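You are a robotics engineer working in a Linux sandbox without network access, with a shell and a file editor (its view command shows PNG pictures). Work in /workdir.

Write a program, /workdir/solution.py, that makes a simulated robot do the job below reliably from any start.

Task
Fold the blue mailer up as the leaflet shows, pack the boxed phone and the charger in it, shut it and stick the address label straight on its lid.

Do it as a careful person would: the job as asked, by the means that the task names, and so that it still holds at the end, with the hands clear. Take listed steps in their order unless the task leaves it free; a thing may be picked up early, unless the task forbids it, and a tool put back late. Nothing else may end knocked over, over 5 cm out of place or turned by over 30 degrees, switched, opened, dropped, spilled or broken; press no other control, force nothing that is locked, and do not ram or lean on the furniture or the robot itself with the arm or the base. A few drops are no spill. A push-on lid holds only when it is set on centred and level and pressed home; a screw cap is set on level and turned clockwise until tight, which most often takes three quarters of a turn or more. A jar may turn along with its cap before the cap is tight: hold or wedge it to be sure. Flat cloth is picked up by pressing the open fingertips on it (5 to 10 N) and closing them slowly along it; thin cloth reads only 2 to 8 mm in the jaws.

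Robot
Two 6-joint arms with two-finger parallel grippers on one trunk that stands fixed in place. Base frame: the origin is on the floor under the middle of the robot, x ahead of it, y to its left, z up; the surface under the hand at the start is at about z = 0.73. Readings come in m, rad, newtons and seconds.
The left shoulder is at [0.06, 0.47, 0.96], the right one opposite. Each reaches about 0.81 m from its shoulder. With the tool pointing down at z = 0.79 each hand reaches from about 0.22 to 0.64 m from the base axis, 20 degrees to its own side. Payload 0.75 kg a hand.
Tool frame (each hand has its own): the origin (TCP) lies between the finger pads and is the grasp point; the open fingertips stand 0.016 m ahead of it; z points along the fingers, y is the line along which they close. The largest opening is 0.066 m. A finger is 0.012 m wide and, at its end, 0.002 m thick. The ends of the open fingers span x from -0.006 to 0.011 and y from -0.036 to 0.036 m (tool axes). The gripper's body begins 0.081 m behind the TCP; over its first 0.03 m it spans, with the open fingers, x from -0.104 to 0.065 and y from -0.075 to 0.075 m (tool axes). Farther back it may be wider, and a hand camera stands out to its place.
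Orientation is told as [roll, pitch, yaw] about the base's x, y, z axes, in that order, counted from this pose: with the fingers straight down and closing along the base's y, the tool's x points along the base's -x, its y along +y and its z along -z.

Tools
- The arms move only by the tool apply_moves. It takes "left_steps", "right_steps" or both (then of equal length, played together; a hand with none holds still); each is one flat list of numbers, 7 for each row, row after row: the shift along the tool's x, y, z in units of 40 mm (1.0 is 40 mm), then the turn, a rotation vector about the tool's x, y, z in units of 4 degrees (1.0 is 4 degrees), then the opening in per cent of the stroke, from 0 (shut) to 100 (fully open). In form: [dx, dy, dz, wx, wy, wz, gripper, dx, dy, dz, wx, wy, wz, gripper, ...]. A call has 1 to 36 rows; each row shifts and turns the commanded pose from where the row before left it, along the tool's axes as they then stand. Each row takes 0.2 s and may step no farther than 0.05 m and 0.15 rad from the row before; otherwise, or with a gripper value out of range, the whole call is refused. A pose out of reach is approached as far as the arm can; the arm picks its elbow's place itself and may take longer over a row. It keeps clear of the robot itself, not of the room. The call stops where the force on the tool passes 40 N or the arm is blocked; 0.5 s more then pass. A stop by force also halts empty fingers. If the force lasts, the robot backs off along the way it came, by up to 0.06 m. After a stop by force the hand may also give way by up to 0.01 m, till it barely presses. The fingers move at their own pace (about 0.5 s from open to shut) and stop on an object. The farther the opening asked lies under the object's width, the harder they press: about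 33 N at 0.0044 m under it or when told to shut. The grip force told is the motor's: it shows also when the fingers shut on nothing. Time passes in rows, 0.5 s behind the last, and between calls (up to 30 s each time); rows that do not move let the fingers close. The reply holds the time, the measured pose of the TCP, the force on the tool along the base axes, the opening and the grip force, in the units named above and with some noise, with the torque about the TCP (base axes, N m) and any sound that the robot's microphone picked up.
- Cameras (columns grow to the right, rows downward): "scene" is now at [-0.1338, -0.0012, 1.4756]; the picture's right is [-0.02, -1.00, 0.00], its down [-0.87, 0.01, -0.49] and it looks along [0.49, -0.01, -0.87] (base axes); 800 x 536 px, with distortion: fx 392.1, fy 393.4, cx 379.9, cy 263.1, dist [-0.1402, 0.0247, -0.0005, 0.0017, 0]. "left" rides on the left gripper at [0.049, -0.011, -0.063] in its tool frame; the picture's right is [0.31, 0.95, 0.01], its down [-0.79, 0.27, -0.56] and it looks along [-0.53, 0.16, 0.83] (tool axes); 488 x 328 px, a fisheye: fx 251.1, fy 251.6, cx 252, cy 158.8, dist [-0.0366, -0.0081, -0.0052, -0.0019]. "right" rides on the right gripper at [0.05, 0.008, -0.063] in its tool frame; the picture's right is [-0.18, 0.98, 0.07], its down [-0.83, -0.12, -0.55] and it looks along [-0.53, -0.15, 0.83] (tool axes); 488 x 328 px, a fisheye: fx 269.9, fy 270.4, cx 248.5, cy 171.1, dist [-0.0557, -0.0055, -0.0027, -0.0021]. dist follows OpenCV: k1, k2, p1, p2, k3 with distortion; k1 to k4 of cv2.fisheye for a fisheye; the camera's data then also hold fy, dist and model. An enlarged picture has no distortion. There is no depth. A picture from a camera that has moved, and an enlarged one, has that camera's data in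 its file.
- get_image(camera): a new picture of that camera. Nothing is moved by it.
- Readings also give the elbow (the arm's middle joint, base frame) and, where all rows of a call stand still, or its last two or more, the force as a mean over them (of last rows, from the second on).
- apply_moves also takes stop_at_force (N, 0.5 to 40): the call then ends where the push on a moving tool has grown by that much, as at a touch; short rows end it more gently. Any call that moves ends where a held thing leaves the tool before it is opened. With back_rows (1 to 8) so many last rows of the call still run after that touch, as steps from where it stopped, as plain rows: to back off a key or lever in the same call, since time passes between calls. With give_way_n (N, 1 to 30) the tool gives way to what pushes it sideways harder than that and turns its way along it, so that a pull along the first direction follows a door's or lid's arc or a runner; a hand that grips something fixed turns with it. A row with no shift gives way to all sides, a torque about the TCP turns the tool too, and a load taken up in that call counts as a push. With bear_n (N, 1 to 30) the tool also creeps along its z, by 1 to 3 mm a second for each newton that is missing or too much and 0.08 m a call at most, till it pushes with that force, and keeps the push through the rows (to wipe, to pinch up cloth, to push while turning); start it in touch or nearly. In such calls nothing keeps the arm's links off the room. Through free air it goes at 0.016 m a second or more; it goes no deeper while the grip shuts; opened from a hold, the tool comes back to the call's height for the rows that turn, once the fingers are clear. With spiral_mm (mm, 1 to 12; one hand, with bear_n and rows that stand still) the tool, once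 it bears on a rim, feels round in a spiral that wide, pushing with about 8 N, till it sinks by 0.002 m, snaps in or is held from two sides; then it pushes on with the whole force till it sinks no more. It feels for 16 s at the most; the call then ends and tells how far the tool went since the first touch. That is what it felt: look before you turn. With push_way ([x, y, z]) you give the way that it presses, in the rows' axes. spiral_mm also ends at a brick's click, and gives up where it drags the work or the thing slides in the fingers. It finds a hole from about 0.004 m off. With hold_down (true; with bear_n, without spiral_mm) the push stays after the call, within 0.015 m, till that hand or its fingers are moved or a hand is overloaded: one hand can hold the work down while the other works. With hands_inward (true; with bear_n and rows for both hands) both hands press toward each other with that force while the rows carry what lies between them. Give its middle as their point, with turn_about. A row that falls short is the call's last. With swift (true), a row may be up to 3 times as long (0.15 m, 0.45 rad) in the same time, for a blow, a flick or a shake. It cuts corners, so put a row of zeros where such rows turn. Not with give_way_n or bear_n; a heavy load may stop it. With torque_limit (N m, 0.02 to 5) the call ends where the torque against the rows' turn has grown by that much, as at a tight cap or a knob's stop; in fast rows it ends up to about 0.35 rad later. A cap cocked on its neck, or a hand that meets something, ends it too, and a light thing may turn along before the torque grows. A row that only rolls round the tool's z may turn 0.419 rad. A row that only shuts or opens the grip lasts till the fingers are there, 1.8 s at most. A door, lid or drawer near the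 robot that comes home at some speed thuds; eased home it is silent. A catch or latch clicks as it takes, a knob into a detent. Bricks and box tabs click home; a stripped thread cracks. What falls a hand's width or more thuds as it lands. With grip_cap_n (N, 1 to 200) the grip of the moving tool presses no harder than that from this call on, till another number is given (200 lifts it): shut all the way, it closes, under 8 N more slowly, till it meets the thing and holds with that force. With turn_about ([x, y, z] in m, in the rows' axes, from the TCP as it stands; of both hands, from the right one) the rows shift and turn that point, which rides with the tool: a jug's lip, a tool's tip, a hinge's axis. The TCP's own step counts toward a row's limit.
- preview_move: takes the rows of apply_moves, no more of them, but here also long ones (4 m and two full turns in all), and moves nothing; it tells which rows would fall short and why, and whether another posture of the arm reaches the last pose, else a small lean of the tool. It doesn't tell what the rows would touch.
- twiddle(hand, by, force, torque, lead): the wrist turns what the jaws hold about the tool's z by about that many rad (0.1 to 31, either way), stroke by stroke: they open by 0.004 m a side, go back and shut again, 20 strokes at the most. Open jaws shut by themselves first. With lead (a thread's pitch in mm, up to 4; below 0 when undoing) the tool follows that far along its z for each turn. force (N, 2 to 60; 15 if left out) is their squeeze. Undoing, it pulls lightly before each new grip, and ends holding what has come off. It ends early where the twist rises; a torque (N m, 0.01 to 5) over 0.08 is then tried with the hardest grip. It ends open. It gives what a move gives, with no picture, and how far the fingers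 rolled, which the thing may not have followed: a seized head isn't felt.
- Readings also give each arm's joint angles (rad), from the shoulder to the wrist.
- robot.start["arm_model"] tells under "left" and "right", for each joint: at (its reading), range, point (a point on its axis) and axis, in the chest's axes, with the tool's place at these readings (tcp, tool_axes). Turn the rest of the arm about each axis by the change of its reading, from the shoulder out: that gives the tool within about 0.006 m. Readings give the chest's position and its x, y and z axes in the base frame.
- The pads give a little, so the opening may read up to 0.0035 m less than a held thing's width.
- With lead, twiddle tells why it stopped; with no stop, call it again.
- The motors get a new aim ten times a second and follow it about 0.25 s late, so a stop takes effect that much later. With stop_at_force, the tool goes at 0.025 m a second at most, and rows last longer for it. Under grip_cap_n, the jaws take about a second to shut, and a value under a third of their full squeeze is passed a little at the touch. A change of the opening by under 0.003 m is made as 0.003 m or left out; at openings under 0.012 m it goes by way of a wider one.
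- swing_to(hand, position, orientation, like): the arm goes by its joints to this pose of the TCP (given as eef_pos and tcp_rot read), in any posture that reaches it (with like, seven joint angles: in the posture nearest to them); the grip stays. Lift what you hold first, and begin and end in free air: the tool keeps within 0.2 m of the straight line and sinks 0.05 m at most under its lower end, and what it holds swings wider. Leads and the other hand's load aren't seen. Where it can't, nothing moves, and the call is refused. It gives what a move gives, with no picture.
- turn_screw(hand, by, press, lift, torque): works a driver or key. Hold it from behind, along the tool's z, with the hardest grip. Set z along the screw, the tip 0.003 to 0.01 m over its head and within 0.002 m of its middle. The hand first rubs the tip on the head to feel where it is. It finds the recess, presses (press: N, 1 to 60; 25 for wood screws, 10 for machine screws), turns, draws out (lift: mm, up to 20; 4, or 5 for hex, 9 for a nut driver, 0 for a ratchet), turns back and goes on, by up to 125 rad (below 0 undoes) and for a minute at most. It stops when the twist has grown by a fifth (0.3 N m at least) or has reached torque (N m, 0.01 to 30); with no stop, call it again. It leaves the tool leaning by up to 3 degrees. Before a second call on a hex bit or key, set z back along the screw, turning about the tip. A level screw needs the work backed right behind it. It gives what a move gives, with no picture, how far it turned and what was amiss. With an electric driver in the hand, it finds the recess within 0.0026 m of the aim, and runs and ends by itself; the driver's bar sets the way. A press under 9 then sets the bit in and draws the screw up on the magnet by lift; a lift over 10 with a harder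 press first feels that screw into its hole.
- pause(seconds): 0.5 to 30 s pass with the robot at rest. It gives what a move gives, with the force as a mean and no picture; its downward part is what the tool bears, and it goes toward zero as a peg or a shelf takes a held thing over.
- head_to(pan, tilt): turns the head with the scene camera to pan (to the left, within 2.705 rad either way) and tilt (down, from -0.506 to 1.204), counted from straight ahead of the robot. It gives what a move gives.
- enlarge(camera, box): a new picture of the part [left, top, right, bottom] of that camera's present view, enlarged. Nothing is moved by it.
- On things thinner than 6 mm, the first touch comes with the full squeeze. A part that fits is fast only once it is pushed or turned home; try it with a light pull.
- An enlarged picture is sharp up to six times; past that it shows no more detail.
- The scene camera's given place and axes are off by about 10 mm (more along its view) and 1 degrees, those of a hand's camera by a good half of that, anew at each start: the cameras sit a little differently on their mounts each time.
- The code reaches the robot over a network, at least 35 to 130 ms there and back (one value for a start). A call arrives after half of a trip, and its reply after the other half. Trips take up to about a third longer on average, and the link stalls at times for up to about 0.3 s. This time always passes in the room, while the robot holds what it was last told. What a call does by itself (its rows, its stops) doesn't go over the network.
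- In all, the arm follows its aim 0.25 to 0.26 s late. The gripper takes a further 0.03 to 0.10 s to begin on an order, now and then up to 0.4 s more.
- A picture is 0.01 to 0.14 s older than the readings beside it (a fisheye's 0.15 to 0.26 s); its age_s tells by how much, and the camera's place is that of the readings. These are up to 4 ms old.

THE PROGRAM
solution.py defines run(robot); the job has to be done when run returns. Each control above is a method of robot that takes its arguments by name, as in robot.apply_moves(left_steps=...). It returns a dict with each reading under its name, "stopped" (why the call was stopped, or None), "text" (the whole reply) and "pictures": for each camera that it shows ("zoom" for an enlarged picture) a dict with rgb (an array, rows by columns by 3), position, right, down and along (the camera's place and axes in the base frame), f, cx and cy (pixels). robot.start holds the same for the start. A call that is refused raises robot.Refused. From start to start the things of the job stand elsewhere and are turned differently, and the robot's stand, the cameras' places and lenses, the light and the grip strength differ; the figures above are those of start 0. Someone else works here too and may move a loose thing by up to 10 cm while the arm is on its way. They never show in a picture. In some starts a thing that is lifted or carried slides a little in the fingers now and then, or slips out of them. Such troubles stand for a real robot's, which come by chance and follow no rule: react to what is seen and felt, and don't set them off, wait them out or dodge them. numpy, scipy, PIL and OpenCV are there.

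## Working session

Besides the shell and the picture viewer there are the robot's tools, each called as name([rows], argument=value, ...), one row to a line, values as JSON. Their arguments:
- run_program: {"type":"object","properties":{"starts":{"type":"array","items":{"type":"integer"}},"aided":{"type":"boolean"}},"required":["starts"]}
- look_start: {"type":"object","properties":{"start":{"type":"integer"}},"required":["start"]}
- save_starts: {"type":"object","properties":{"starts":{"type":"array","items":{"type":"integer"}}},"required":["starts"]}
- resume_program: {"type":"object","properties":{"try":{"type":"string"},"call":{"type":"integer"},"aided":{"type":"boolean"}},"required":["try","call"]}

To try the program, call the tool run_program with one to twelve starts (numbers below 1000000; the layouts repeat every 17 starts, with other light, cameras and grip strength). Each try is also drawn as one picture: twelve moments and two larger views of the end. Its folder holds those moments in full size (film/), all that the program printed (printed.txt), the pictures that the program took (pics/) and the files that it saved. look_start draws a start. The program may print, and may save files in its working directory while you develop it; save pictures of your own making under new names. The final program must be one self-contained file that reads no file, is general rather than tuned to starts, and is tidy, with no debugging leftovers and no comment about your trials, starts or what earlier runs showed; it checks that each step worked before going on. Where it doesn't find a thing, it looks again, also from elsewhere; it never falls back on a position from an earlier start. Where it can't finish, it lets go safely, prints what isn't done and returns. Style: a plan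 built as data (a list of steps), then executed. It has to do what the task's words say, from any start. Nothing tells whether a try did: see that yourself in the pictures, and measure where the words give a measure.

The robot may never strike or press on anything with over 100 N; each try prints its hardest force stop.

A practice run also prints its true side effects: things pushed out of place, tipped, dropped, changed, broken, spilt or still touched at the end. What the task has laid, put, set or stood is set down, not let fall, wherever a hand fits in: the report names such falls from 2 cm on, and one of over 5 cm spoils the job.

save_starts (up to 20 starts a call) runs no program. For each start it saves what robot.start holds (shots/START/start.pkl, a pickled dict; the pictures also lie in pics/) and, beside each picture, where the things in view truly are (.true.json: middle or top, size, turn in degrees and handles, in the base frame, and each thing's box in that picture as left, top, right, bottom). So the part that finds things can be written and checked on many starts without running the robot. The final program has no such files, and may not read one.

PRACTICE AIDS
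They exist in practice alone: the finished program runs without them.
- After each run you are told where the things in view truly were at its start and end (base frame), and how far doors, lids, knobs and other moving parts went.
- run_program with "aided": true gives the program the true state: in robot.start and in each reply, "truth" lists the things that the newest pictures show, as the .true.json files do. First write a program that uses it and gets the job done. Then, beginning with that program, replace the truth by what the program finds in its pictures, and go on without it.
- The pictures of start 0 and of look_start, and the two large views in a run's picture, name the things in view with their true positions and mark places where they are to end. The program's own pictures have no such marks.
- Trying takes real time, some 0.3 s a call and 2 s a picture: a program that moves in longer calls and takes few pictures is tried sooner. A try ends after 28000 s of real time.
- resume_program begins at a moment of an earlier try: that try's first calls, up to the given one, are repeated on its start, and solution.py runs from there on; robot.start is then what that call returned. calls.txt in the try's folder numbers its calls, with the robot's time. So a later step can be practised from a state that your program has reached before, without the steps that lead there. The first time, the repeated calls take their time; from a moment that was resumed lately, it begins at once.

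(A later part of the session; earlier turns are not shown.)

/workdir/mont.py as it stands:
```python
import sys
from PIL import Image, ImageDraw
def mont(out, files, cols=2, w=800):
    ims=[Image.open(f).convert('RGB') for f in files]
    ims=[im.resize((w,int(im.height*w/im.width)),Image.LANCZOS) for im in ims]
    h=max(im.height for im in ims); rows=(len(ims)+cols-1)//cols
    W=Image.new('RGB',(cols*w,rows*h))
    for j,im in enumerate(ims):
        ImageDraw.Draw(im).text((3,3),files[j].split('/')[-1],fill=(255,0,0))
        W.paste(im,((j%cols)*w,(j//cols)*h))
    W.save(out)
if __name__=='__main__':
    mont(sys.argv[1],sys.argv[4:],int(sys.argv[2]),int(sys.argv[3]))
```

```bash
cd /workdir && cat src/i_look.py src/j_plan.py; cat lib.py; cat runs/081_start24/out.txt | head -30
```

```text
class Looker(Packer):
    """Finds the things in the pictures and checks what the hands have done."""

    VIEWPOINTS = [(50, 150, 170, 0, 10, 180), (70, 150, 115, 0, 25, 180), (20, 170, 110, 90, 5, 140),
                  (40, 140, 130, 180, 25, 100), (80, 150, 105, 0, 0, 80), (40, 150, 120, 180, 25, 30),
                  (0, 140, 110, 30, 30, 90), (0, 130, 120, 100, 15, 200)]

    def __init__(self, body):
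        super().__init__(body)
        self.wide = self.other_blue = self.clutter = self.seen = self.label_when_shut = None

    def aside(self, hand):
        return Aim(pose(DOWN, (0.26, 0.42 * SIDE[hand], 0.99)))

    def zoom(self, middle, half):
        pixel = self.wide.project(middle)
        half = np.array([1, 0.67]) * half * self.wide.f[0] / np.linalg.norm(middle - self.wide.T[:3, 3])
        pixel = np.clip(pixel, half, self.wide.size - half)
        return self.body.look("scene", [*pixel - half, *pixel + half])

    def sight_blank(self):
        """The flat blank's rough pose, and the head's picture of it with the rim that shows there."""
        for pan, tilt in ((0, 0.95), (0.25, 0.85), (-0.25, 0.85)):
            self.body.call("head_to", pan=pan, tilt=tilt)
            self.wide = self.body.look("scene")
            blank, share = find_blank(self.wide, 0.73)
            view = self.zoom(apply(blank, mm(60, 0, 0)), 0.29)
            edges = match_blank(view, blank)
            if share > 0.5 and edges:
                return blank, (view, edges)
        raise Trouble("the flat mailer isn't in sight")

    def survey(self):
        """Find the blank, and calibrate the arms and cameras on pictures of it."""
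        body = self.body
        for hand in HANDS:
            body.swing(hand, self.aside(hand).T)
        blank, first = self.sight_blank()
        blank, sightings = calibrate(body, [first], blank)
        middle = flat_pose(np.clip(blank[0, 3], 0.3, 0.36), np.clip(blank[1, 3], -0.05, 0.05), blank[2, 3], 0)
        for *tip, azimuth, tilt, spin in self.VIEWPOINTS:
            self.play({hand: [self.at(hand, tip, lean(azimuth, tilt, spin), 66, frame=middle)] for hand in HANDS}, rest=2)
            for hand in HANDS:
                body.arms[hand].learn_lag(body.reply)
                view = body.look(hand)
                sightings.append((view, match_blank(view, blank)))
        self.play({hand: [self.aside(hand)] for hand in HANDS})
        view = self.zoom(apply(blank, mm(60, 0, 0)), 0.29)
        blank, sightings = calibrate(body, sightings + [(view, match_blank(view, blank))], blank)
        cameras = [view.camera for view, _ in sightings]
        if cameras.count("scene") < 2 or min(map(cameras.count, HANDS)) < 5:
            raise Trouble("the pictures of the flat mailer don't agree")
        self.box, self.seen, self.wide.T = blank, mailer_state(blank, self.angles), body.camera_pose(self.wide)
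        card = cv2.dilate(Shape(self.seen, blank[2, 3], self.wide).silhouette(), disc(3))
        self.other_blue = cv2.dilate(np.uint8((blueness(self.wide.rgb) > 0.1 * self.wide.rgb[..., 2] + 4) & (card == 0)), disc(1))

    def tracker(self):
        pixels = self.wide.project(apply(self.box, card_points(self.angles)))
        view = self.zoom(self.wide.on_plane((pixels.min(0) + pixels.max(0)) / 2, self.box[2, 3])[0], 0.27)
        grid = np.stack(np.meshgrid(*(np.arange(0.5, size, 2) for size in view.size)), -1)
        other_blue = sample(self.other_blue, self.wide.project(apply(view.T, view.rays(grid))).reshape(grid.shape))
        other_blue = (cv2.resize(other_blue, tuple(view.size)) > 0) | cover(view, [self.things[PHONE].points()])
        contents = apply(self.box, cuboid((-35, 35), (-70, 70), (10, 62)))
        return Tracker(view, self.box[2, 3], view.hidden | cover(view, [PLATFORM_EDGE, contents]), other_blue)

    def known_angles(self, changed):
        """The tuck flap stays flat till it is folded, and a locked side wall keeps the walls and its ears square."""
        known = {"flap": 0} if self.angles["flap"] == 0 else {}
        for hand in HANDS:
            if self.angles[hand + " inner"] == 180 and hand + " inner" not in changed:
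                known.update(dict.fromkeys(("front", "back", hand + " front ear", hand + " back ear"), 90))
        return known

    def see(self, *changed):
        """Find the mailer's pose and the angles of its creases anew."""
        known = self.known_angles(changed)
        self.angles.update(known)
        for attempt in range(3):
            if attempt == 2:
                for hand in set(HANDS) - self.grips.keys():
                    self.go(hand, self.aside(hand))
            tracker, expected = self.tracker(), mailer_state(self.box, self.angles)
            state = tracker.fit(self.seen, expected, changed, known)
            self.box = flat_pose(*state[:2] / 1000, self.box[2, 3], np.radians(state[2]))
            if np.hypot(*(state - expected)[:2]) < 25 and tracker.misfit(state) < 0.035 + 0.02 * attempt:
                self.angles.update(zip(CREASES, state[3:]), **known)
                self.angles.update({hand + " inner": 180 for hand in HANDS if self.angles[hand + " outer"] > 82})
                self.seen = mailer_state(self.box, self.angles)
                return
        raise Trouble("the mailer doesn't look as it should")

    def recognise_near(self, view, name, thing, least=0.6):
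        return recognise(view, name, flat_pose(*thing.T[:2, 3], self.box[2, 3], yaw_of(thing.T)), (0.012, 0.012), 10, least)

    def locate(self, name):
        """Look for a thing beside the mailer: from the head, and failing that from the hand."""
        hand, table = "right" if name == LABEL else "left", pose(p=self.box[2, 3] * EZ)
        area = table @ pose(p=(0.44, 0.27 * SIDE[hand], 0))
        self.go(hand, self.aside(hand))
        thing = recognise(self.zoom(area[:3, 3], 0.33), name, area, (0.25, 0.3), 90, 0.4)
        thing = thing and self.recognise_near(self.zoom(thing.T[:3, 3], 0.12), name, thing)
        for x, y in product((300, 470), range(130, 531, 80)):
            if not thing:
                self.go(hand, self.at(hand, (x, y, 190), lean(0, 0, 90), 66, frame=table), rest=2)
                area = table @ pose(p=mm(x - 20, (y - 30) * SIDE[hand], 0))
                thing = recognise(self.body.look(hand), name, area, (0.14, 0.08), 90)
        if not thing:
            raise Trouble(f"the {name} isn't in sight")
        self.things[name] = thing

    def find_clutter(self):
        """Points on the table's left part where other things show, and in the gaps between them."""
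        view = self.zoom(np.array([0.44, 0.3, self.box[2, 3]]), 0.33)
        grid = np.stack(np.meshgrid(np.arange(0.25, 0.66, 0.002), np.arange(0.25, 0.56, 0.002), self.box[2, 3]), -1)[:, :, 0]
        pixels = view.project(grid)
        shades = np.log(sample(cv2.GaussianBlur(view.rgb, (0, 0), 1), pixels) + 10)
        edges = cv2.morphologyEx(shades, cv2.MORPH_GRADIENT, disc(1)).max(2) > 0.11
        known = view.hidden | cover(view, [PLATFORM_EDGE, self.things[PHONE].points(), self.things[CHARGER].points(),
                                           apply(self.box, 1.05 * card_points(self.angles))])
        edges = edges & view.inside(pixels) & (sample(np.uint8(known), pixels) == 0)
        parts = ndimage.label(cv2.dilate(np.uint8(edges), disc(4)))[0] * edges
        edges = cv2.dilate(np.uint8(edges & (np.bincount(parts.ravel())[parts] > 40)), np.ones((25, 1)), anchor=(0, 24))
        edges = cv2.morphologyEx(np.pad(edges, 60), cv2.MORPH_CLOSE, np.ones((1, 61)))[60:-60, 60:-60]
        return grid[::3, ::3][edges[::3, ::3] > 0]

    def close_in(self, hand, name, far, near):
        """Bring the hand up to a thing and find it anew, as someone may have moved it meanwhile."""
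        before = self.things[name]
        self.go(hand, far, near, rest=2, grip={hand: far.opening})
        view = self.zoom(before.T[:3, 3], 0.12) if name == LABEL else self.body.look(hand)
        thing = self.recognise_near(view, name, before, least=0.45)
        if thing:
            self.things[name] = thing
        else:
            self.go(hand, far)
            self.locate(name)
            if np.abs(self.things[name].points() - before.points()).max() > 0.006:
                raise Trouble(f"the {name} has been moved")
            self.go(hand, far, near)
        return self.things[name]

    def shows(self, name, foot, reach, turn_range):
        """A thing's pose against the expected one, if the head sees it there, though maybe partly hidden."""
        view = self.zoom(apply(foot, LOOKS[name].height * EZ), 0.12)
        thing = recognise(view, name, foot, reach, turn_range, 0.56 if name == CHARGER else 0.42)
        return thing and thing._replace(T=inv(foot) @ thing.T)

    def slipped(self, level):
        """How far (mm) to the left of the mailer's middle the held phone hangs."""
        phone = self.shows(PHONE, self.box @ flat_pose(0, 0, level / 1000, np.pi / 2), (0.04, 0.015), 9)
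        return 1000 * phone.T[0, 3] if phone else 0

    def packed(self, name, level):
        return bool(self.shows(name, self.box @ flat_pose(0, 0, level / 1000, np.pi / 2), (0.05, 0.02), 90))

    def tucked(self):
        """The front wall's cut edge shows all along only with the flap behind it."""
        tracker = self.tracker()
        rim = apply(self.box, cuboid(range(-56, -47), [*range(-55, -14, 4), *range(15, 56, 4)], (60,)))
        shows = lookup(tracker.to_cut, tracker.view.project(rim)).reshape(9, -1).min(0) < 3
        if shows.mean() > 0.6 and self.angles["lid"] > 62:
            return True
        self.angles.update(flap=68)
        self.see("lid")
        return False

    def straightened(self, frame, azimuth):
        """Where to aim so that the label comes to lie in this frame, however it sits in the fingers."""
        held = self.body.where("right") @ inv(self.on_label(np.eye(4), azimuth, 0).T)
        pinch, droop = mm(-30, -19, 0), turn(turn(EZ, 40)[:, 1], 8)
        label = self.shows(LABEL, held @ pose(droop, pinch - droop @ (pinch + FEEDER_HEIGHT * EZ)), (0.02, 0.02), 24)
        if not label:
            raise Trouble("the label isn't in the fingers")
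        return frame @ inv(flat_pose(*label.T[:2, 3], 0, yaw_of(label.T)))

    def label_on_lid(self):
        return self.shows(LABEL, self.box @ self.LABEL_PLACE @ pose(p=-FEEDER_HEIGHT * EZ), (0.015, 0.04), 15)

    def labelled(self):
        label = self.label_on_lid()
        return bool(label) and abs(yaw_of(label.T)) < np.radians(8)

    def stays_shut(self):
        """A lid that rises would carry the label away from where it showed under the pressing hand."""
        before, now = self.label_when_shut, self.label_on_lid()
        return bool(before and now) and abs(now.T[0, 3] - before.T[0, 3]) < 0.0015


class Rehearsal(Packer):
    """Goes through steps without moving, and notes where the hands and the card would be, in the mailer's frame."""

    def __init__(self, job, steps):
        super().__init__(copy.copy(job.body))
        self.body.arms = copy.deepcopy(job.body.arms)
        self.box, self.angles = flat_pose(0.34, 0, job.box[2, 3], 0), dict(job.angles)
        self.poses, self.points = {hand: [] for hand in HANDS}, [card_points(self.angles)]
        for hand, arm in self.body.arms.items():
            arm.goal, arm.adrift = self.rest_aim(hand), False
            self.go(hand, arm.goal)
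        self.move_mailer(self.box @ pose(p=mm(0, 1, 0)))
        for step in steps:
            step.action(self, *step.arguments)
            self.park_free_hands()
            self.angles.update(step.expected())
            self.points.append(card_points(self.angles))
        if self.angles["flap"] < 45:
            self.move_mailer(self.box @ pose(p=mm(0, 1, 0)))
        points = np.vstack(self.points)
        points = points[points[:, 2].argsort()]
        self.points = points[np.unique(np.round(points[:, :2] / 0.008), axis=0, return_index=True)[1]]

    def play(self, paths, **options):
        for aims in self.body.waypoints(paths, 0.03, 0):
            for hand, aim in zip(paths, aims):
                self.body.arms[hand].goal, self.body.arms[hand].opening = aim, aim.opening
                self.poses[hand].append(inv(self.box) @ aim.T)
                self.points.append(apply(self.poses[hand][-1], wireframe(hand_parts(hand, aim.opening), 5)))

    def wait(self, seconds):
        pass

    def gripped(self, hand, what, low=1, high=4):
        return (low + high) / 2

    def miss(self, hand):
        return np.zeros(3)

    def pick(self, name):
        return 55

    def slipped(self, level):
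        return 0

    def peel(self):
        return 109

    def straightened(self, frame, azimuth):
        return frame

    def label_on_lid(self):
        return None

    def margins(self, box, obstacles):
        """The room (about mm) that joints and obstacles would leave with the mailer at this pose."""
        margins = [1000 * block.clearance(apply(box, self.points)).min() - 5 for block in obstacles]
        above = self.points[self.points[:, 2] > 0.02]
        margins.append(1000 * PLATFORM.clearance(apply(box, above)).min() - 2)
        for hand, poses in self.poses.items():
            margins += joint_room(hand, box @ np.array(poses[::3]))
        return np.array(margins)


class Job(Looker):
    """Chooses where to work, and carries out and checks the steps."""

    def work_pose(self, rehearsal, box, angles, enough=6):
        """The pose for the mailer, within an unhindered push from this one, that leaves the rehearsed steps most room."""
        def cost(T):
            lack = np.maximum(24 - rehearsal.margins(T, obstacles), 0)
            return np.sqrt((lack ** 2).sum()) + 12 * abs(yaw_of(T)) + 30 * np.linalg.norm(T[:3, 3] - box[:3, 3])

        def unhindered(T):
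            room = [min(block.clearance(apply(blend(box, T, s), card)).min() for block in obstacles[1:])
                    for s in np.linspace(0, 1, 8)]
            return min(room) > min(0.008, room[0] - 0.002)

        obstacles, card = [BACKDROP, self.things[LABEL], feeder_of(self.things[LABEL])], card_points(angles)
        best = np.array([0.35, 0.03, 0])
        for pitch, count in ((0.025, 4), (0.01, 2), (0.004, 1)):
            near = best + pitch * np.array(list(product(range(-count, count + 1), repeat=3))) * [1, 1, 5]
            poses = sorted([box] + [flat_pose(x, y, box[2, 3], yaw) for x, y, yaw in near], key=cost)
            goal = next(filter(unhindered, poses))
            best = np.array([*goal[:2, 3], yaw_of(goal)])
        room = [rehearsal.margins(T, obstacles).min() for T in (box, goal)]
        return box if room[0] > min(enough, room[1] - 4) else goal

    def make_room(self, steps):
        """Move the mailer to a good place for a whole stage, or again when it has drifted into a tight one."""
        for enough in (6 if steps in PLAN else -1, 1):
            if "flap" in self.grips.values():
                return
            goal = self.work_pose(Rehearsal(self, steps), self.box, self.angles, enough)
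            if goal is self.box:
                return
            self.move_mailer(goal)
            self.park_free_hands()
            self.see()

    def swept(self):
        """The points near the table that the card and the hands will pass in the course of the job."""
        ahead, points = copy.copy(self), []
        for steps in PLAN:
            rehearsal = Rehearsal(ahead, steps)
            goal = self.work_pose(rehearsal, ahead.box, ahead.angles)
            points += [apply(blend(ahead.box, goal, s), card_points(ahead.angles)) for s in np.linspace(0.2, 1, 5)]
            points.append(apply(goal, rehearsal.points))
            ahead.box, ahead.angles = goal, rehearsal.angles
        points = np.vstack(points)
        points = points[points[:, 2] < self.box[2, 3] + 0.03]
        return np.unique(np.round(points / 0.006) * 0.006 * [1, 1, 0], axis=0)

    def arrange(self, names, swept):
        """Slide the phone or the charger into easy reach and away from the points that will be swept."""
        def lack(name, shift):
            thing, other = self.things[name], self.things[CHARGER if name == PHONE else PHONE].points() * level
            way = [thing._replace(T=pose(p=s * shift) @ thing.T) for s in np.linspace(0, 1, 6)]
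            passing = [block.clearance(np.vstack([card, other, self.clutter]) * level).min() for block in way]
            (near, _, _), (far, left, _) = way[-1].points().min(0), way[-1].points().max(0)
            return np.maximum([0.014 - way[-1].clearance(swept * level).min(), 0.035 - way[-1].clearance(other).min(),
                               -way[-1]._replace(size=mm(40, 92, 0)).clearance(self.clutter).min(initial=1),
                               np.linalg.norm((way[-1].T[:3, 3] - shoulder("left")) * level) - 0.56,
                               3 * (min(0.006, passing[0] - 0.001) - min(passing)),
                               min(0.22 - near, -shift[0]), NEAREST - way[-1].T[0, 3],
                               min(far - 0.58, shift[0]), min(left - 0.46, shift[1])], 0).sum()

        card, level = apply(self.box, card_points(self.angles)), EX + EY
        shifts = [mm(x, y, 0) for x in range(-165, 166, 15) for y in range(-75, 256, 15)]
        for name in names:
            now = lack(name, np.zeros(3))
            if now > 0.005:
                shift = min(shifts, key=lambda shift: lack(name, shift) + 0.05 * np.linalg.norm(shift))
                if lack(name, shift) < now - 0.004:
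                    self.slide(name, self.things[name].T[:3, 3] + shift + 0.006 * unit(shift))
                    self.locate(name)

    def clear_table(self):
        for name in (LABEL, PHONE, CHARGER):
            self.locate(name)
        self.go("left", self.aside("left"))
        self.clutter = self.find_clutter()
        self.arrange(sorted((PHONE, CHARGER), key=lambda name: -self.things[name].T[1, 3]) * 2, self.swept())
        self.park_free_hands()
        self.see()

    def stand_clear(self):
        """Let go of everything safely and bring the hands to rest."""
        if self.box is None:
            return
        for _ in range(4):
            with suppress(Trouble):
                for hand in HANDS:
                    self.withdraw(hand)
                return self.park(**self.spins)
        raise Trouble("the hands can't be brought to rest")

    def withdraw(self, hand):
        T, width = self.body.arms[hand].goal.T, 1000 * self.body.reply[hand + "_grip_width"]
        if self.grips.get(hand) in (PHONE, CHARGER) and width > 30:
            self.grips.pop(hand)
            self.go(hand, Aim(pose(p=(self.box[2, 3] + TIP + 0.004 - T[2, 3]) * EZ) @ T), step=5, stop_at_force=12)
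        if not any(np.allclose(T, aim.T, atol=0.03) for aim in (self.rest_aim(hand), self.aside(hand))):
            self.release(hand, min(66, width + 14))

    def done(self, step, slack):
        if callable(step.goal):
            return step.goal(self, *step.arguments)
        return all(low - slack <= self.angles[name] <= high + slack for name, (low, _, high) in step.goal.items())

    def prepare(self, step):
        for attempt in range(3):
            try:
                return step.action(self)
            except Trouble as trouble:
                print(f"{step.name}: {trouble}")
                self.stand_clear()
        raise Trouble("it didn't work in three tries")

    def carry_out(self, step, following):
        if not callable(step.goal) and self.done(step, 0):
            return
        for attempt in range(4):
            try:
                self.make_room([step] + following)
                step.action(self, *step.arguments)
                self.park_free_hands()
            except Trouble as trouble:
                print(f"{step.name}: {trouble}")
                self.stand_clear()
            self.angles.update(step.expected())
            self.see(*step.expected())
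            if self.done(step, attempt):
                return
        raise Trouble("it didn't work in four tries")


class Step(namedtuple("Step", "name action arguments goal")):
    """The goal is a check, or gives for some creases the least, the usual and the greatest angle afterwards."""

    def expected(self):
        return {} if callable(self.goal) else {name: usual for name, (_, usual, _) in self.goal.items()}


PREPARATION = [Step("find the mailer", Job.survey, (), {}), Step("find the things and make room", Job.clear_table, (), {})]

# The steps of one stage are done with the mailer in one place.
PLAN = [
    [Step("lift the edge of a wing", Job.prise_wing, (), {"left wing": (7, 11, 40)}),
     Step("raise the back wall", Job.raise_back, (), {"back": (44, 50, 100)})],
    [Step("crease the front wall", Job.crease_front, (), {"front": (8, 15, 100)}),
     Step("fold the front wall up", Job.fold_front, (), {"front": (81, 88, 105)}),
     Step("fold the back wall up", Job.fold_back, (), {"back": (70, 80, 100)}),
     *[Step(f"fold the {hand} {wall} ear in", action, (hand,), {f"{hand} {wall} ear": (78, 90, 115)})
       for wall, action in (("back", Job.fold_back_ear), ("front", Job.fold_front_ear)) for hand in HANDS]],
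    [Step("bend the lid back", Job.open_lid_wide, (), {"lid": (-55, -34, -26)})],
    *[[Step(f"crease the {hand} side wall", Job.crease_side, (hand,), {hand + " outer": (6, 11, 95)}),
       Step(f"raise the {hand} side wall", Job.raise_side, (hand,), {hand + " outer": (24, 40, 95)}),
       Step(f"roll and lock the {hand} side wall", Job.roll_side, (hand,),
            {hand + " outer": (85, 90, 95), hand + " inner": (174, 180, 186)})] for hand in HANDS[::-1]],
    [Step("pack the boxed phone", Job.pack, (PHONE, 3), Job.packed),
     Step("pack the charger", Job.pack, (CHARGER, 20), Job.packed)],
    [Step("fold the tuck flap", Job.fold_flap, (), {"lid": (-25, 0, 20), "flap": (62, 75, 110)}),
     *[Step(f"fold the {hand} wing", Job.fold_wing, (hand,), {hand + " wing": (84, 92, 120)}) for hand in HANDS[::-1]],
     Step("shut the lid", Job.shut_lid, (), Job.tucked),
     Step("stick the address label on", Job.lay_label, (), Job.labelled),
     Step("press the lid home", Job.press_home, (), Job.stays_shut)]]


def run(robot):
    job = Job(Body(robot))
    todo = [step.name for stage in [PREPARATION] + PLAN for step in stage]
    try:
        for step in PREPARATION:
            job.prepare(step)
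            todo.pop(0)
        for stage in PLAN:
            for number, step in enumerate(stage, 1):
                job.carry_out(step, stage[number:])
                todo.pop(0)
        print("The mailer is packed, shut and labelled.")
    except Trouble as trouble:
        print(f"Stopped: {trouble}. Not done: {'; '.join(todo)}.")
        with suppress(Trouble):
            job.stand_clear()
import glob,pickle,json,sys
for _f in sorted(glob.glob('/workdir/src/*.py')): exec(compile(open(_f).read(),_f,'exec'))
exec(open('/workdir/exp/dev.py').read())
def shot(s):
    r=pickle.load(open(f'/workdir/shots/{s}/start.pkl','rb')); T={}
    for c in ('scene','left','right'):
        for t in json.load(open(f'/workdir/shots/{s}/pics/000_{c}.true.json'))['things']: T[t['name']]=t
    return r,T
def pic(path):
    d=json.load(open(path[:-4]+'.json')); d['rgb']=cv2.imread(path)[...,::-1]; return View(d)
find the mailer: the flat mailer isn't in sight
find the mailer: the flat mailer isn't in sight
find the mailer: the flat mailer isn't in sight
Traceback (most recent call last):
  File "solution.py", line 2193, in run
    try: main(Spy(robot))
         ~~~~^^^^^^^^^^^^
  File "solution.py", line 2229, in main
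    job=Job(Body(robot)); job.prepare(PREPARATION[0]); save(job,'cal'); print('CAL call',robot.n,job.box[:3,3]*1000,np.degrees(yaw_of(job.box)))
                          ~~~~~~~~~~~^^^^^^^^^^^^^^^^
  File "solution.py", line 2027, in prepare
    raise Trouble("it didn't work in three tries")
<run_path>.Trouble: it didn't work in three tries
```

```bash
cd /workdir && python3 mont.py /tmp/m.png 3 600 runs/081_start24/pics/000_scene.png runs/081_start24/pics/004_scene.png runs/081_start24/pics/005_zoom.png runs/081_start27/pics/000_scene.png runs/081_start27/pics/005_scene.png runs/081_start27/pics/006_zoom.png
```

```text
(no output)
```

View /tmp/m.png

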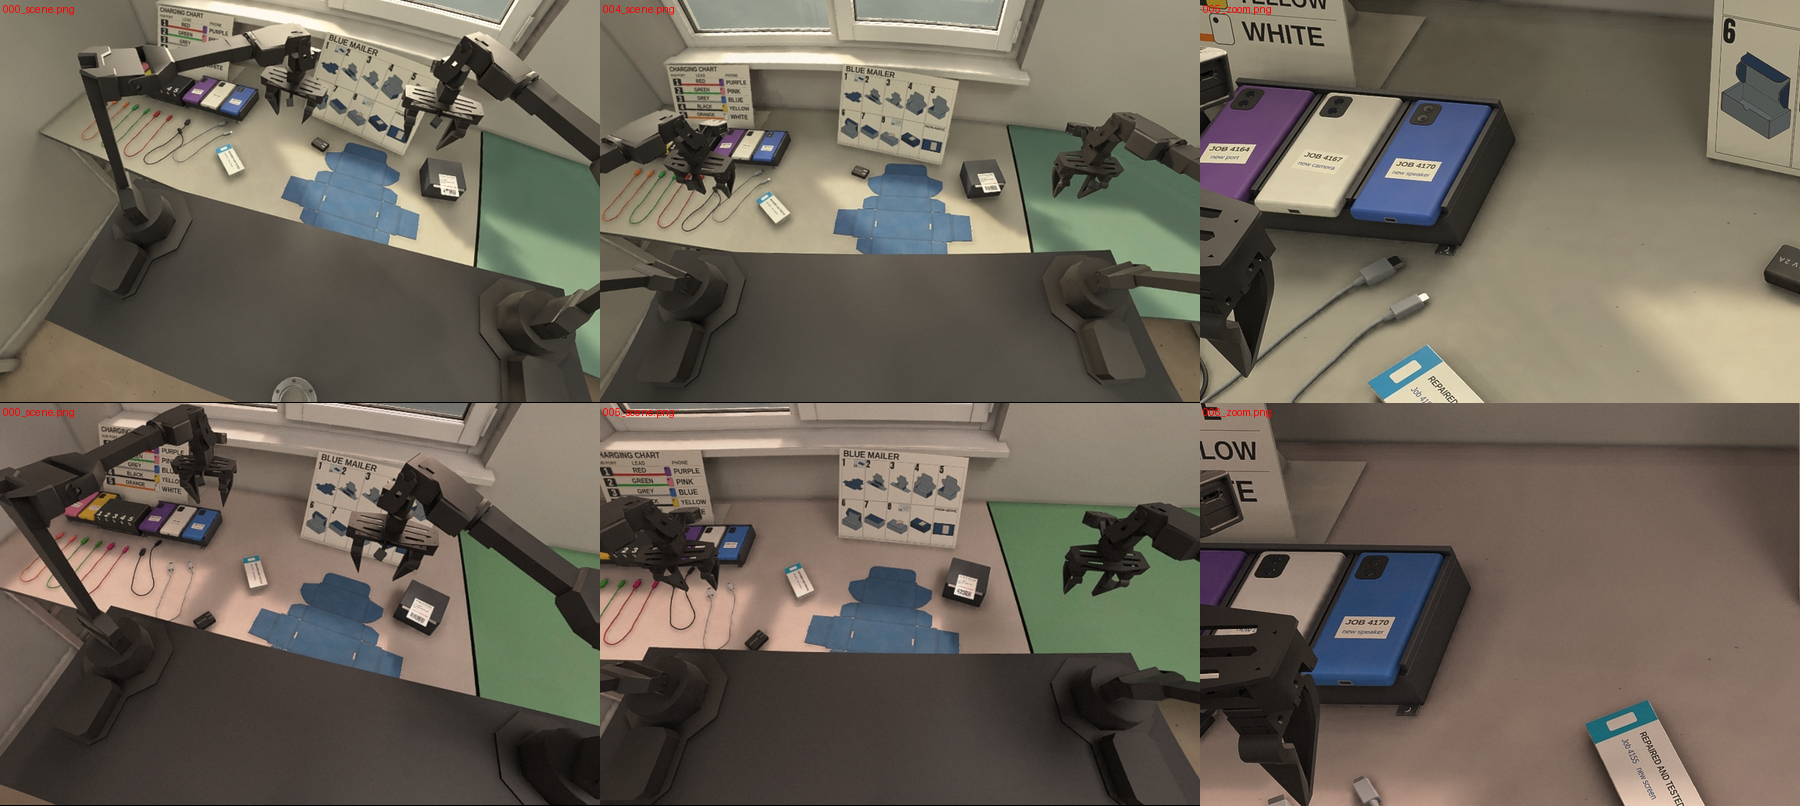

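```bash
cd /workdir && cat src/a_base.py src/b_arms.py
```

```text
"""Fold the blue mailer, pack the boxed phone and the charger in it, shut it and stick the label on its lid.

Poses are 4 x 4 matrices in metres. Places on the mailer are written in millimetres and degrees in its own frame:
the origin is under the middle of its floor, X points to the lid, Y to the left and Z up.
"""
import copy
import re
from collections import namedtuple
from contextlib import suppress
from itertools import product

import cv2
import numpy as np
from scipy import ndimage
from scipy.optimize import least_squares
from scipy.spatial.transform import Rotation

HANDS = ("left", "right")
SIDE = {"left": 1.0, "right": -1.0}
OTHER = {"left": "right", "right": "left"}
DOWN = np.diag([-1.0, 1.0, -1.0])
EX, EY, EZ = np.eye(3)
TIP = 0.016
STROKE = 0.066


class Trouble(Exception):
    """A step can't go on as planned."""


# Geometry

def mm(*values):
    return np.array(values, float) / 1000


def unit(v):
    v = np.asarray(v, float)
    return v / np.linalg.norm(v)


def wrap(angle):
    return (angle + np.pi) % (2 * np.pi) - np.pi


def rotv(v):
    return cv2.Rodrigues(np.asarray(v, float))[0]


def turn(axis, degrees):
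    return rotv(unit(axis) * np.radians(degrees))


def logv(R):
    return Rotation.from_matrix(R).as_rotvec()


def pose(R=np.eye(3), p=(0, 0, 0)):
    T = np.eye(4)
    T[:3, :3], T[:3, 3] = R, p
    return T


def inv(T):
    return pose(T[:3, :3].T, -T[:3, :3].T @ T[:3, 3])


def apply(T, points):
    return np.asarray(points, float) @ T[:3, :3].T + T[:3, 3]


def twist(x):
    return pose(rotv(x[3:6]), x[:3])


def blend(A, B, s):
    return pose(A[:3, :3] @ rotv(s * logv(A[:3, :3].T @ B[:3, :3])), A[:3, 3] + s * (B[:3, 3] - A[:3, 3]))


def about(axis, angle):
    """The rotation about a unit axis, for one angle (rad) or an array of them."""
    K, angle = np.cross(np.eye(3), axis), np.asarray(angle)[..., None, None]
    return np.eye(3) + np.sin(angle) * K + (1 - np.cos(angle)) * (K @ K)


def rot_y(angle):
    return about(EY, angle)


def rot_z(angle):
    return about(EZ, angle)


def flat_pose(x, y, z, yaw):
    return pose(rot_z(yaw), (x, y, z))


def yaw_of(T):
    return np.arctan2(T[1, 0], T[0, 0])


def lean(azimuth, tilt, spin):
    """Tool axes of a hand that leans by tilt toward azimuth; spin is where its camera's side points when upright."""
    a = np.radians(azimuth)
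    return turn((-np.sin(a), np.cos(a), 0), tilt) @ turn(EZ, spin + 180) @ DOWN


def tilted(back, out, spin):
    return lean(np.degrees(np.arctan2(out, back)), np.hypot(back, out), spin)


def attitude(T):
    """The hand's lean, as a level rotation vector, and its spin."""
    axis = np.cross(-EZ, T[:3, 2])
    tilt = axis / (np.linalg.norm(axis) + 1e-12) * np.arccos(np.clip(-T[2, 2], -1, 1))
    return np.array([*tilt[:2], yaw_of(rotv(-tilt) @ T[:3, :3] @ DOWN)])


def span(start, end, step):
    """Evenly spaced values from start to end, no farther apart than step."""
    return np.linspace(start, end, 2 + int(abs(end - start) / step))


# The arms

UPPER = np.array([0.0596, 0.0, 0.3])
FORE, HAND_LENGTH = 0.3, 0.1997
LIMITS = np.array([[-3.05, 3.05], [-1.81, 1.22], [0.3, 3.1], [-3.05, 3.05], [0.2, 2.19], [-3.05, 3.05]])


def shoulder(hand):
    return np.array([0.06, 0.47 * SIDE[hand], 0.96])


def forward(hand, q):
    """Pose of the TCP, and each joint's point and axis."""
    s = SIDE[hand]
    R1 = rot_z(-s * q[0])
    R2 = R1 @ rot_y(q[1])
    R3 = R2 @ rot_y(q[2])
    R4 = R3 @ rot_z(-s * q[3])
    R5 = R4 @ rot_y(q[4])
    R6 = R5 @ rot_z(-s * q[5])
    base = shoulder(hand)
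    elbow = base + R2 @ UPPER
    wrist = elbow + R3[:, 2] * FORE
    points = np.array([base, base, elbow, wrist, wrist, wrist])
    axes = np.array([-s * EZ, R1[:, 1], R1[:, 1], -s * R3[:, 2], R4[:, 1], -s * R5[:, 2]])
    return pose(R6, wrist + R6[:, 2] * HAND_LENGTH), points, axes


def inverse(hand, T):
    """Joint angles for one or many TCP poses; a pose out of reach gives a straight elbow."""
    s = SIDE[hand]
    x, y, z = np.moveaxis(T[..., :3, 3] - T[..., :3, 2] * HAND_LENGTH - shoulder(hand), -1, 0)
    a, bend = np.linalg.norm(UPPER), np.arctan2(UPPER[0], UPPER[2])
    d = np.clip(np.sqrt(x * x + y * y + z * z), 0.02, a + FORE - 1e-6)
    azimuth = np.arctan2(y, x)
    q1 = np.arctan2(np.hypot(x, y), z) - np.arccos((a * a + d * d - FORE ** 2) / (2 * a * d)) - bend
    q2 = np.pi - np.arccos((a * a + FORE ** 2 - d * d) / (2 * a * FORE)) + bend
    M = rot_y(-q1 - q2) @ rot_z(-azimuth) @ T[..., :3, :3]
    return np.stack([-s * azimuth, q1, q2, -s * np.arctan2(M[..., 1, 2], M[..., 0, 2]),
                     np.arccos(np.clip(M[..., 2, 2], -1, 1)), -s * np.arctan2(M[..., 2, 1], -M[..., 2, 0])], -1)


def joint_room(hand, poses):
    """About how far (mm) these poses keep from the arm's full stretch, a straight wrist and the joints' ends."""
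    q = inverse(hand, np.array(poses))
    return [140 * (1.17 - q[:, 1].max()), 70 * (q[:, 2].min() - 0.5), 140 * (q[:, 4].min() - 0.26),
            140 * (3.0 - np.abs(q[:, 3::2]).max())]


def read_pose(reply, hand):
    return pose(Rotation.from_euler("xyz", reply[hand + "_tcp_rot"]).as_matrix() @ DOWN, reply[hand + "_eef_pos"])


def read_joints(reply, hand):
    return np.delete(reply[hand + "_joint angles"], 2)


def cuboid(xs, ys, zs):
    return mm(*product(xs, ys, zs))


def hand_parts(hand, opening):
    """The corners of the fingers, rail, cameras and motor, in the tool's frame."""
    y = 500 * opening
    finger = np.stack([cuboid((-28, 28), (y, y + 22), (-44,)), cuboid((-4, 8), (y, y + 2), (16,))], 1).reshape(8, 3)
    root = cuboid((-28, 28), (y, y + 22), (-81, -44))
    return np.array([finger, finger * [1, -1, 1], root, root * [1, -1, 1], cuboid((-24, 24), (-75, 75), (-105, -81)),
                     cuboid((38, 70), (-30 * SIDE[hand], 0), (-86, -58)), cuboid((-104, -35), (-22, 22), (-125, -85)),
                     cuboid((-33, 33), (-35, 35), (-220, -81))])


def arm_parts(hand, T, opening):
    """Convex solids that enclose an arm and its hand."""
    joints = forward(hand, inverse(hand, T))[1]
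    chain = [joints[0], joints[2], joints[3], apply(T, mm(0, 0, -150))]
    ball = np.vstack([cuboid(*[(-36, 36)] * 3), 0.06 * np.eye(3), -0.06 * np.eye(3)])
    return [*apply(T, hand_parts(hand, opening)), *(np.vstack([a + ball, b + ball]) for a, b in zip(chain, chain[1:]))]


def wireframe(parts, count=9):
    """Points along the edges of solids that are given by their eight corners."""
    a, b = np.array([(i, i | bit) for i in range(8) for bit in (1, 2, 4) if not i & bit]).T
    return np.linspace(parts[..., a, :], parts[..., b, :], count).reshape(-1, 3)


def gravity_load(hand, q):
    T, points, axes = forward(hand, q)
    load = np.zeros(6)
    for mass, centre, n in ((0.8, 0.4 * points[1] + 0.6 * points[2], 2), (0.9, 0.4 * points[2] + 0.6 * points[3], 3),
                            (0.8, points[3] + 0.08 * T[:3, 2], 6)):
        arm = centre - points[:n]
        load[:n] += 9.81 * mass * (arm[:, 0] * axes[:n, 1] - arm[:, 1] * axes[:n, 0])
    return load


class Aim:
    """A true pose of the TCP, and the force (base axes) that the hand is to exert at a point of the tool."""

    def __init__(self, T, force=(0, 0, 0), at=(0, 0, TIP), opening=None):
        self.T, self.force, self.at, self.opening = T, np.array(force, float), np.array(at, float), opening

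    def toward(self, other, s, change):
        mixed = attitude(self.T) + s * change
        R = rotv([*mixed[:2], 0]) @ rot_z(mixed[2]) @ DOWN
        point = (1 - s) * apply(self.T, other.at) + s * apply(other.T, other.at)
        opening = self.opening if other.opening is None else (1 - s) * self.opening + s * other.opening
        return Aim(pose(R, point - R @ other.at), (1 - s) * self.force + s * other.force, other.at, opening)


def turn_between(hand, A, B):
    """The change of attitude that leads from pose A to pose B within the range of the wrist."""
    change = attitude(B) - attitude(A)
    roll = SIDE[hand] * (inverse(hand, B)[5] - inverse(hand, A)[5])
    change[2] = roll + wrap(change[2] - roll)
    return change


class Arm:
    """What is known of one arm: its command, the errors of its encoders and camera, and its lag."""

    LAG = np.array([[0.7, -3, 0, -1.2], [-1, -9.3, 3.2, -1.4], [-2.2, -5.5, 2.3, -1],
                    [-0.8, -3.5, 6, -1.2], [-1, -5.5, -2, -2], [1, -4, 0, 0]]) / 1000
    LAG_SPREAD = np.array([[1, 1.5, 0.01, 0.01], [3, 4, 0.6, 0.5], [3, 3, 0.8, 0.6],
                           [1.5, 2, 3, 1], [1.5, 2, 3, 1], [1.5, 2, 0.01, 0.01]]) / 1000

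    STIFFNESS = np.array([160.0, 190.0, 400.0, 64.0, 128.0, 20.0])

    def __init__(self, hand):
        self.hand = hand
        self.strain = np.zeros(6)
        self.offsets = np.zeros(6)
        self.mount = np.zeros(6)
        self.way = np.zeros(6)
        self.lag = self.LAG.copy()
        self.lags_seen = []
        self.opening = STROKE
        self.command = self.goal = self.q = None
        self.adrift = True

    def lag_terms(self, q, way):
        load = gravity_load(self.hand, q)
        return np.column_stack([np.ones(6), way, load, way * np.abs(load - 0.8 * self.strain * self.STIFFNESS)])

    def learn_lag(self, reply):
        q = inverse(self.hand, read_pose(reply, self.hand))
        asked = inverse(self.hand, self.command)
        if q[4] < 0.3:
            return
        self.lags_seen.append((self.lag_terms(self.q, self.way), q - asked))
        terms, seen = (np.array(x) for x in zip(*self.lags_seen))
        for j in range(6):
            weight = (np.abs(terms[:, j, 1]) > 0.99) / 0.003
            A = np.vstack([terms[:, j] * weight[:, None], np.diag(1 / self.LAG_SPREAD[j])])
            b = np.concatenate([seen[:, j] * weight, self.LAG[j] / self.LAG_SPREAD[j]])
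            self.lag[j] = np.linalg.lstsq(A, b, rcond=None)[0]

    def reaches(self, T):
        q = inverse(self.hand, T) - self.offsets
        return ((LIMITS[:, 0] < q) & (q < LIMITS[:, 1])).all()

    def command_for(self, goal):
        """Advance to this aim and give the pose that has to be commanded for it."""
        q = inverse(self.hand, goal.T)
        _, points, axes = forward(self.hand, q)
        strain = (np.cross(apply(goal.T, goal.at) - points, goal.force) * axes).sum(1) / self.STIFFNESS
        self.way = np.clip(self.way + (q + strain - self.q - self.strain) / 0.002, -1, 1)
        self.q, self.goal, self.strain = q, goal, strain
        return forward(self.hand, q + strain - self.offsets - (self.lag_terms(q, self.way) * self.lag).sum(1))[0]


class Body:
    """Moves the hands along true poses and takes pictures with true camera poses."""

    def __init__(self, robot):
        self.robot = robot
        self.reply = robot.start
        self.arms = {hand: Arm(hand) for hand in HANDS}
        self.head_error = np.zeros(6)
        self.clicks = 0

    def call(self, name, **arguments):
        try:
            self.reply = getattr(self.robot, name)(**arguments)
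        except self.robot.Refused as refusal:
            for hand in HANDS:
                self.resync(hand)
            raise Trouble(str(refusal)) from refusal
        self.clicks += "click" in (self.reply.get("heard") or "")
        return self.reply

    def joints(self, hand):
        coarse = read_joints(self.reply, hand)
        fine = inverse(hand, read_pose(self.reply, hand))
        return fine if np.abs(fine - coarse).max() < 0.01 else coarse

    def where(self, hand):
        return forward(hand, self.joints(hand) + self.arms[hand].offsets)[0]

    def resync(self, hand):
        """Take up a hand's state after a stop; its command is known only roughly until its next swing."""
        arm = self.arms[hand]
        arm.q, arm.way, arm.strain = self.joints(hand) + arm.offsets, np.zeros(6), np.zeros(6)
        arm.command, arm.adrift = arm.command_for(Aim(self.where(hand))), True

    def swing(self, hand, T):
        arm = self.arms[hand]
        arm.q = self.joints(hand) + arm.offsets
        arm.command, arm.adrift = arm.command_for(Aim(T)), False
        self.call("swing_to", hand=hand, position=arm.command[:3, 3].tolist(), like=np.insert(arm.q, 2, 0).tolist(),
                  orientation=Rotation.from_matrix(arm.command[:3, :3] @ DOWN).as_euler("xyz").tolist())

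    def waypoints(self, paths, step, rest):
        """The aims of all moving hands for each row."""
        starts = [Aim(a.goal.T, a.goal.force, opening=a.opening) for a in map(self.arms.get, paths)]
        for i in range(max(map(len, paths.values())) + rest):
            ends = [path[min(i, len(path) - 1)] for path in paths.values()]
            turns = [turn_between(hand, A.T, B.T) for hand, A, B in zip(paths, starts, ends)]
            n = 1 + int(max(max(np.linalg.norm(apply(B.T, B.at) - apply(A.T, B.at)) / step,
                                np.linalg.norm(change) / min(0.135, 0.03 + 8 * step),
                                np.linalg.norm(B.force - A.force) / 6) for A, B, change in zip(starts, ends, turns)))
            paces = np.array([0.5] + [1] * (n - 1) + [0.5, 0.2] if n > 1 and step > 0.01 else [1] * n)
            for s in np.cumsum(paces) / paces.sum():
                aims = [A.toward(B, s, change) for A, B, change in zip(starts, ends, turns)]
                yield aims
            starts = aims

    def move(self, paths, step=0.03, grip=None, rest=0, carrying=False, **options):
        """Follow the aims of one or both hands."""
        arms = [self.arms[hand] for hand in paths]
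        for hand, opening in (grip or {}).items():
            self.arms[hand].opening = opening
        todo = list(self.waypoints(paths, step, rest))
        for aims in todo:
            for hand, aim in zip(paths, aims):
                if not self.arms[hand].reaches(aim.T):
                    raise Trouble(f"the {hand} hand can't reach {np.round(aim.T[:3, 3], 3)}")
        while todo:
            rows, counts = {arm.hand + "_steps": [] for arm in arms}, []
            for count, aims in enumerate(todo, 1):
                old = [arm.command for arm in arms]
                new = [arm.command_for(aim) for arm, aim in zip(arms, aims)]
                parts = 1 + int(max(max(np.linalg.norm(B[:3, 3] - A[:3, 3]) / 0.049,
                                        np.linalg.norm(logv(A[:3, :3].T @ B[:3, :3])) / 0.149)
                                    for A, B in zip(old, new)))
                for arm, aim, A, B in zip(arms, aims, old, new):
                    arm.opening = np.clip(aim.opening, 0, STROKE)
                    for part in range(1, parts + 1):
                        D = inv(arm.command) @ blend(A, B, part / parts)
                        arm.command = blend(A, B, part / parts)
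                        rows[arm.hand + "_steps"] += [*D[:3, 3] / 0.04, *np.degrees(logv(D[:3, :3])) / 4,
                                                      100 * arm.opening / STROKE]
                counts += [count] * parts
                if len(counts) > 33:
                    break
            reply = self.call("apply_moves", **rows, **options)
            stopped = reply["stopped"] or "a hand fell short of its aim" * ("out of reach" in reply["text"])
            if stopped:
                for hand in HANDS:
                    self.resync(hand)
                if carrying or "held thing left" not in stopped:
                    raise Trouble(stopped.split(";")[0])
                row = re.search(r"row (\d+)", stopped)
                counts = counts[:int(row[1])] if row else counts
            todo = todo[counts[-1]:]

    def look(self, camera, box=None):
        if box is None:
            view = View(self.robot.get_image(camera=camera)["pictures"][camera])
        else:
            view = View(self.robot.enlarge(camera=camera, box=[int(v) for v in box])["pictures"]["zoom"])
        view.camera, view.told = camera, view.T
        if camera in HANDS:
            view.q, view.told = self.joints(camera), inv(read_pose(self.reply, camera)) @ view.T
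        view.T = self.camera_pose(view)
        view.hidden = cover(view, [part for hand in HANDS if camera == "scene"
                                   for part in arm_parts(hand, self.where(hand), self.reply[hand + "_grip_width"])])
        return view

    def camera_pose(self, view):
        if view.camera == "scene":
            return view.told @ twist(self.head_error)
        arm = self.arms[view.camera]
        return forward(view.camera, view.q + arm.offsets)[0] @ view.told @ twist(arm.mount)
```

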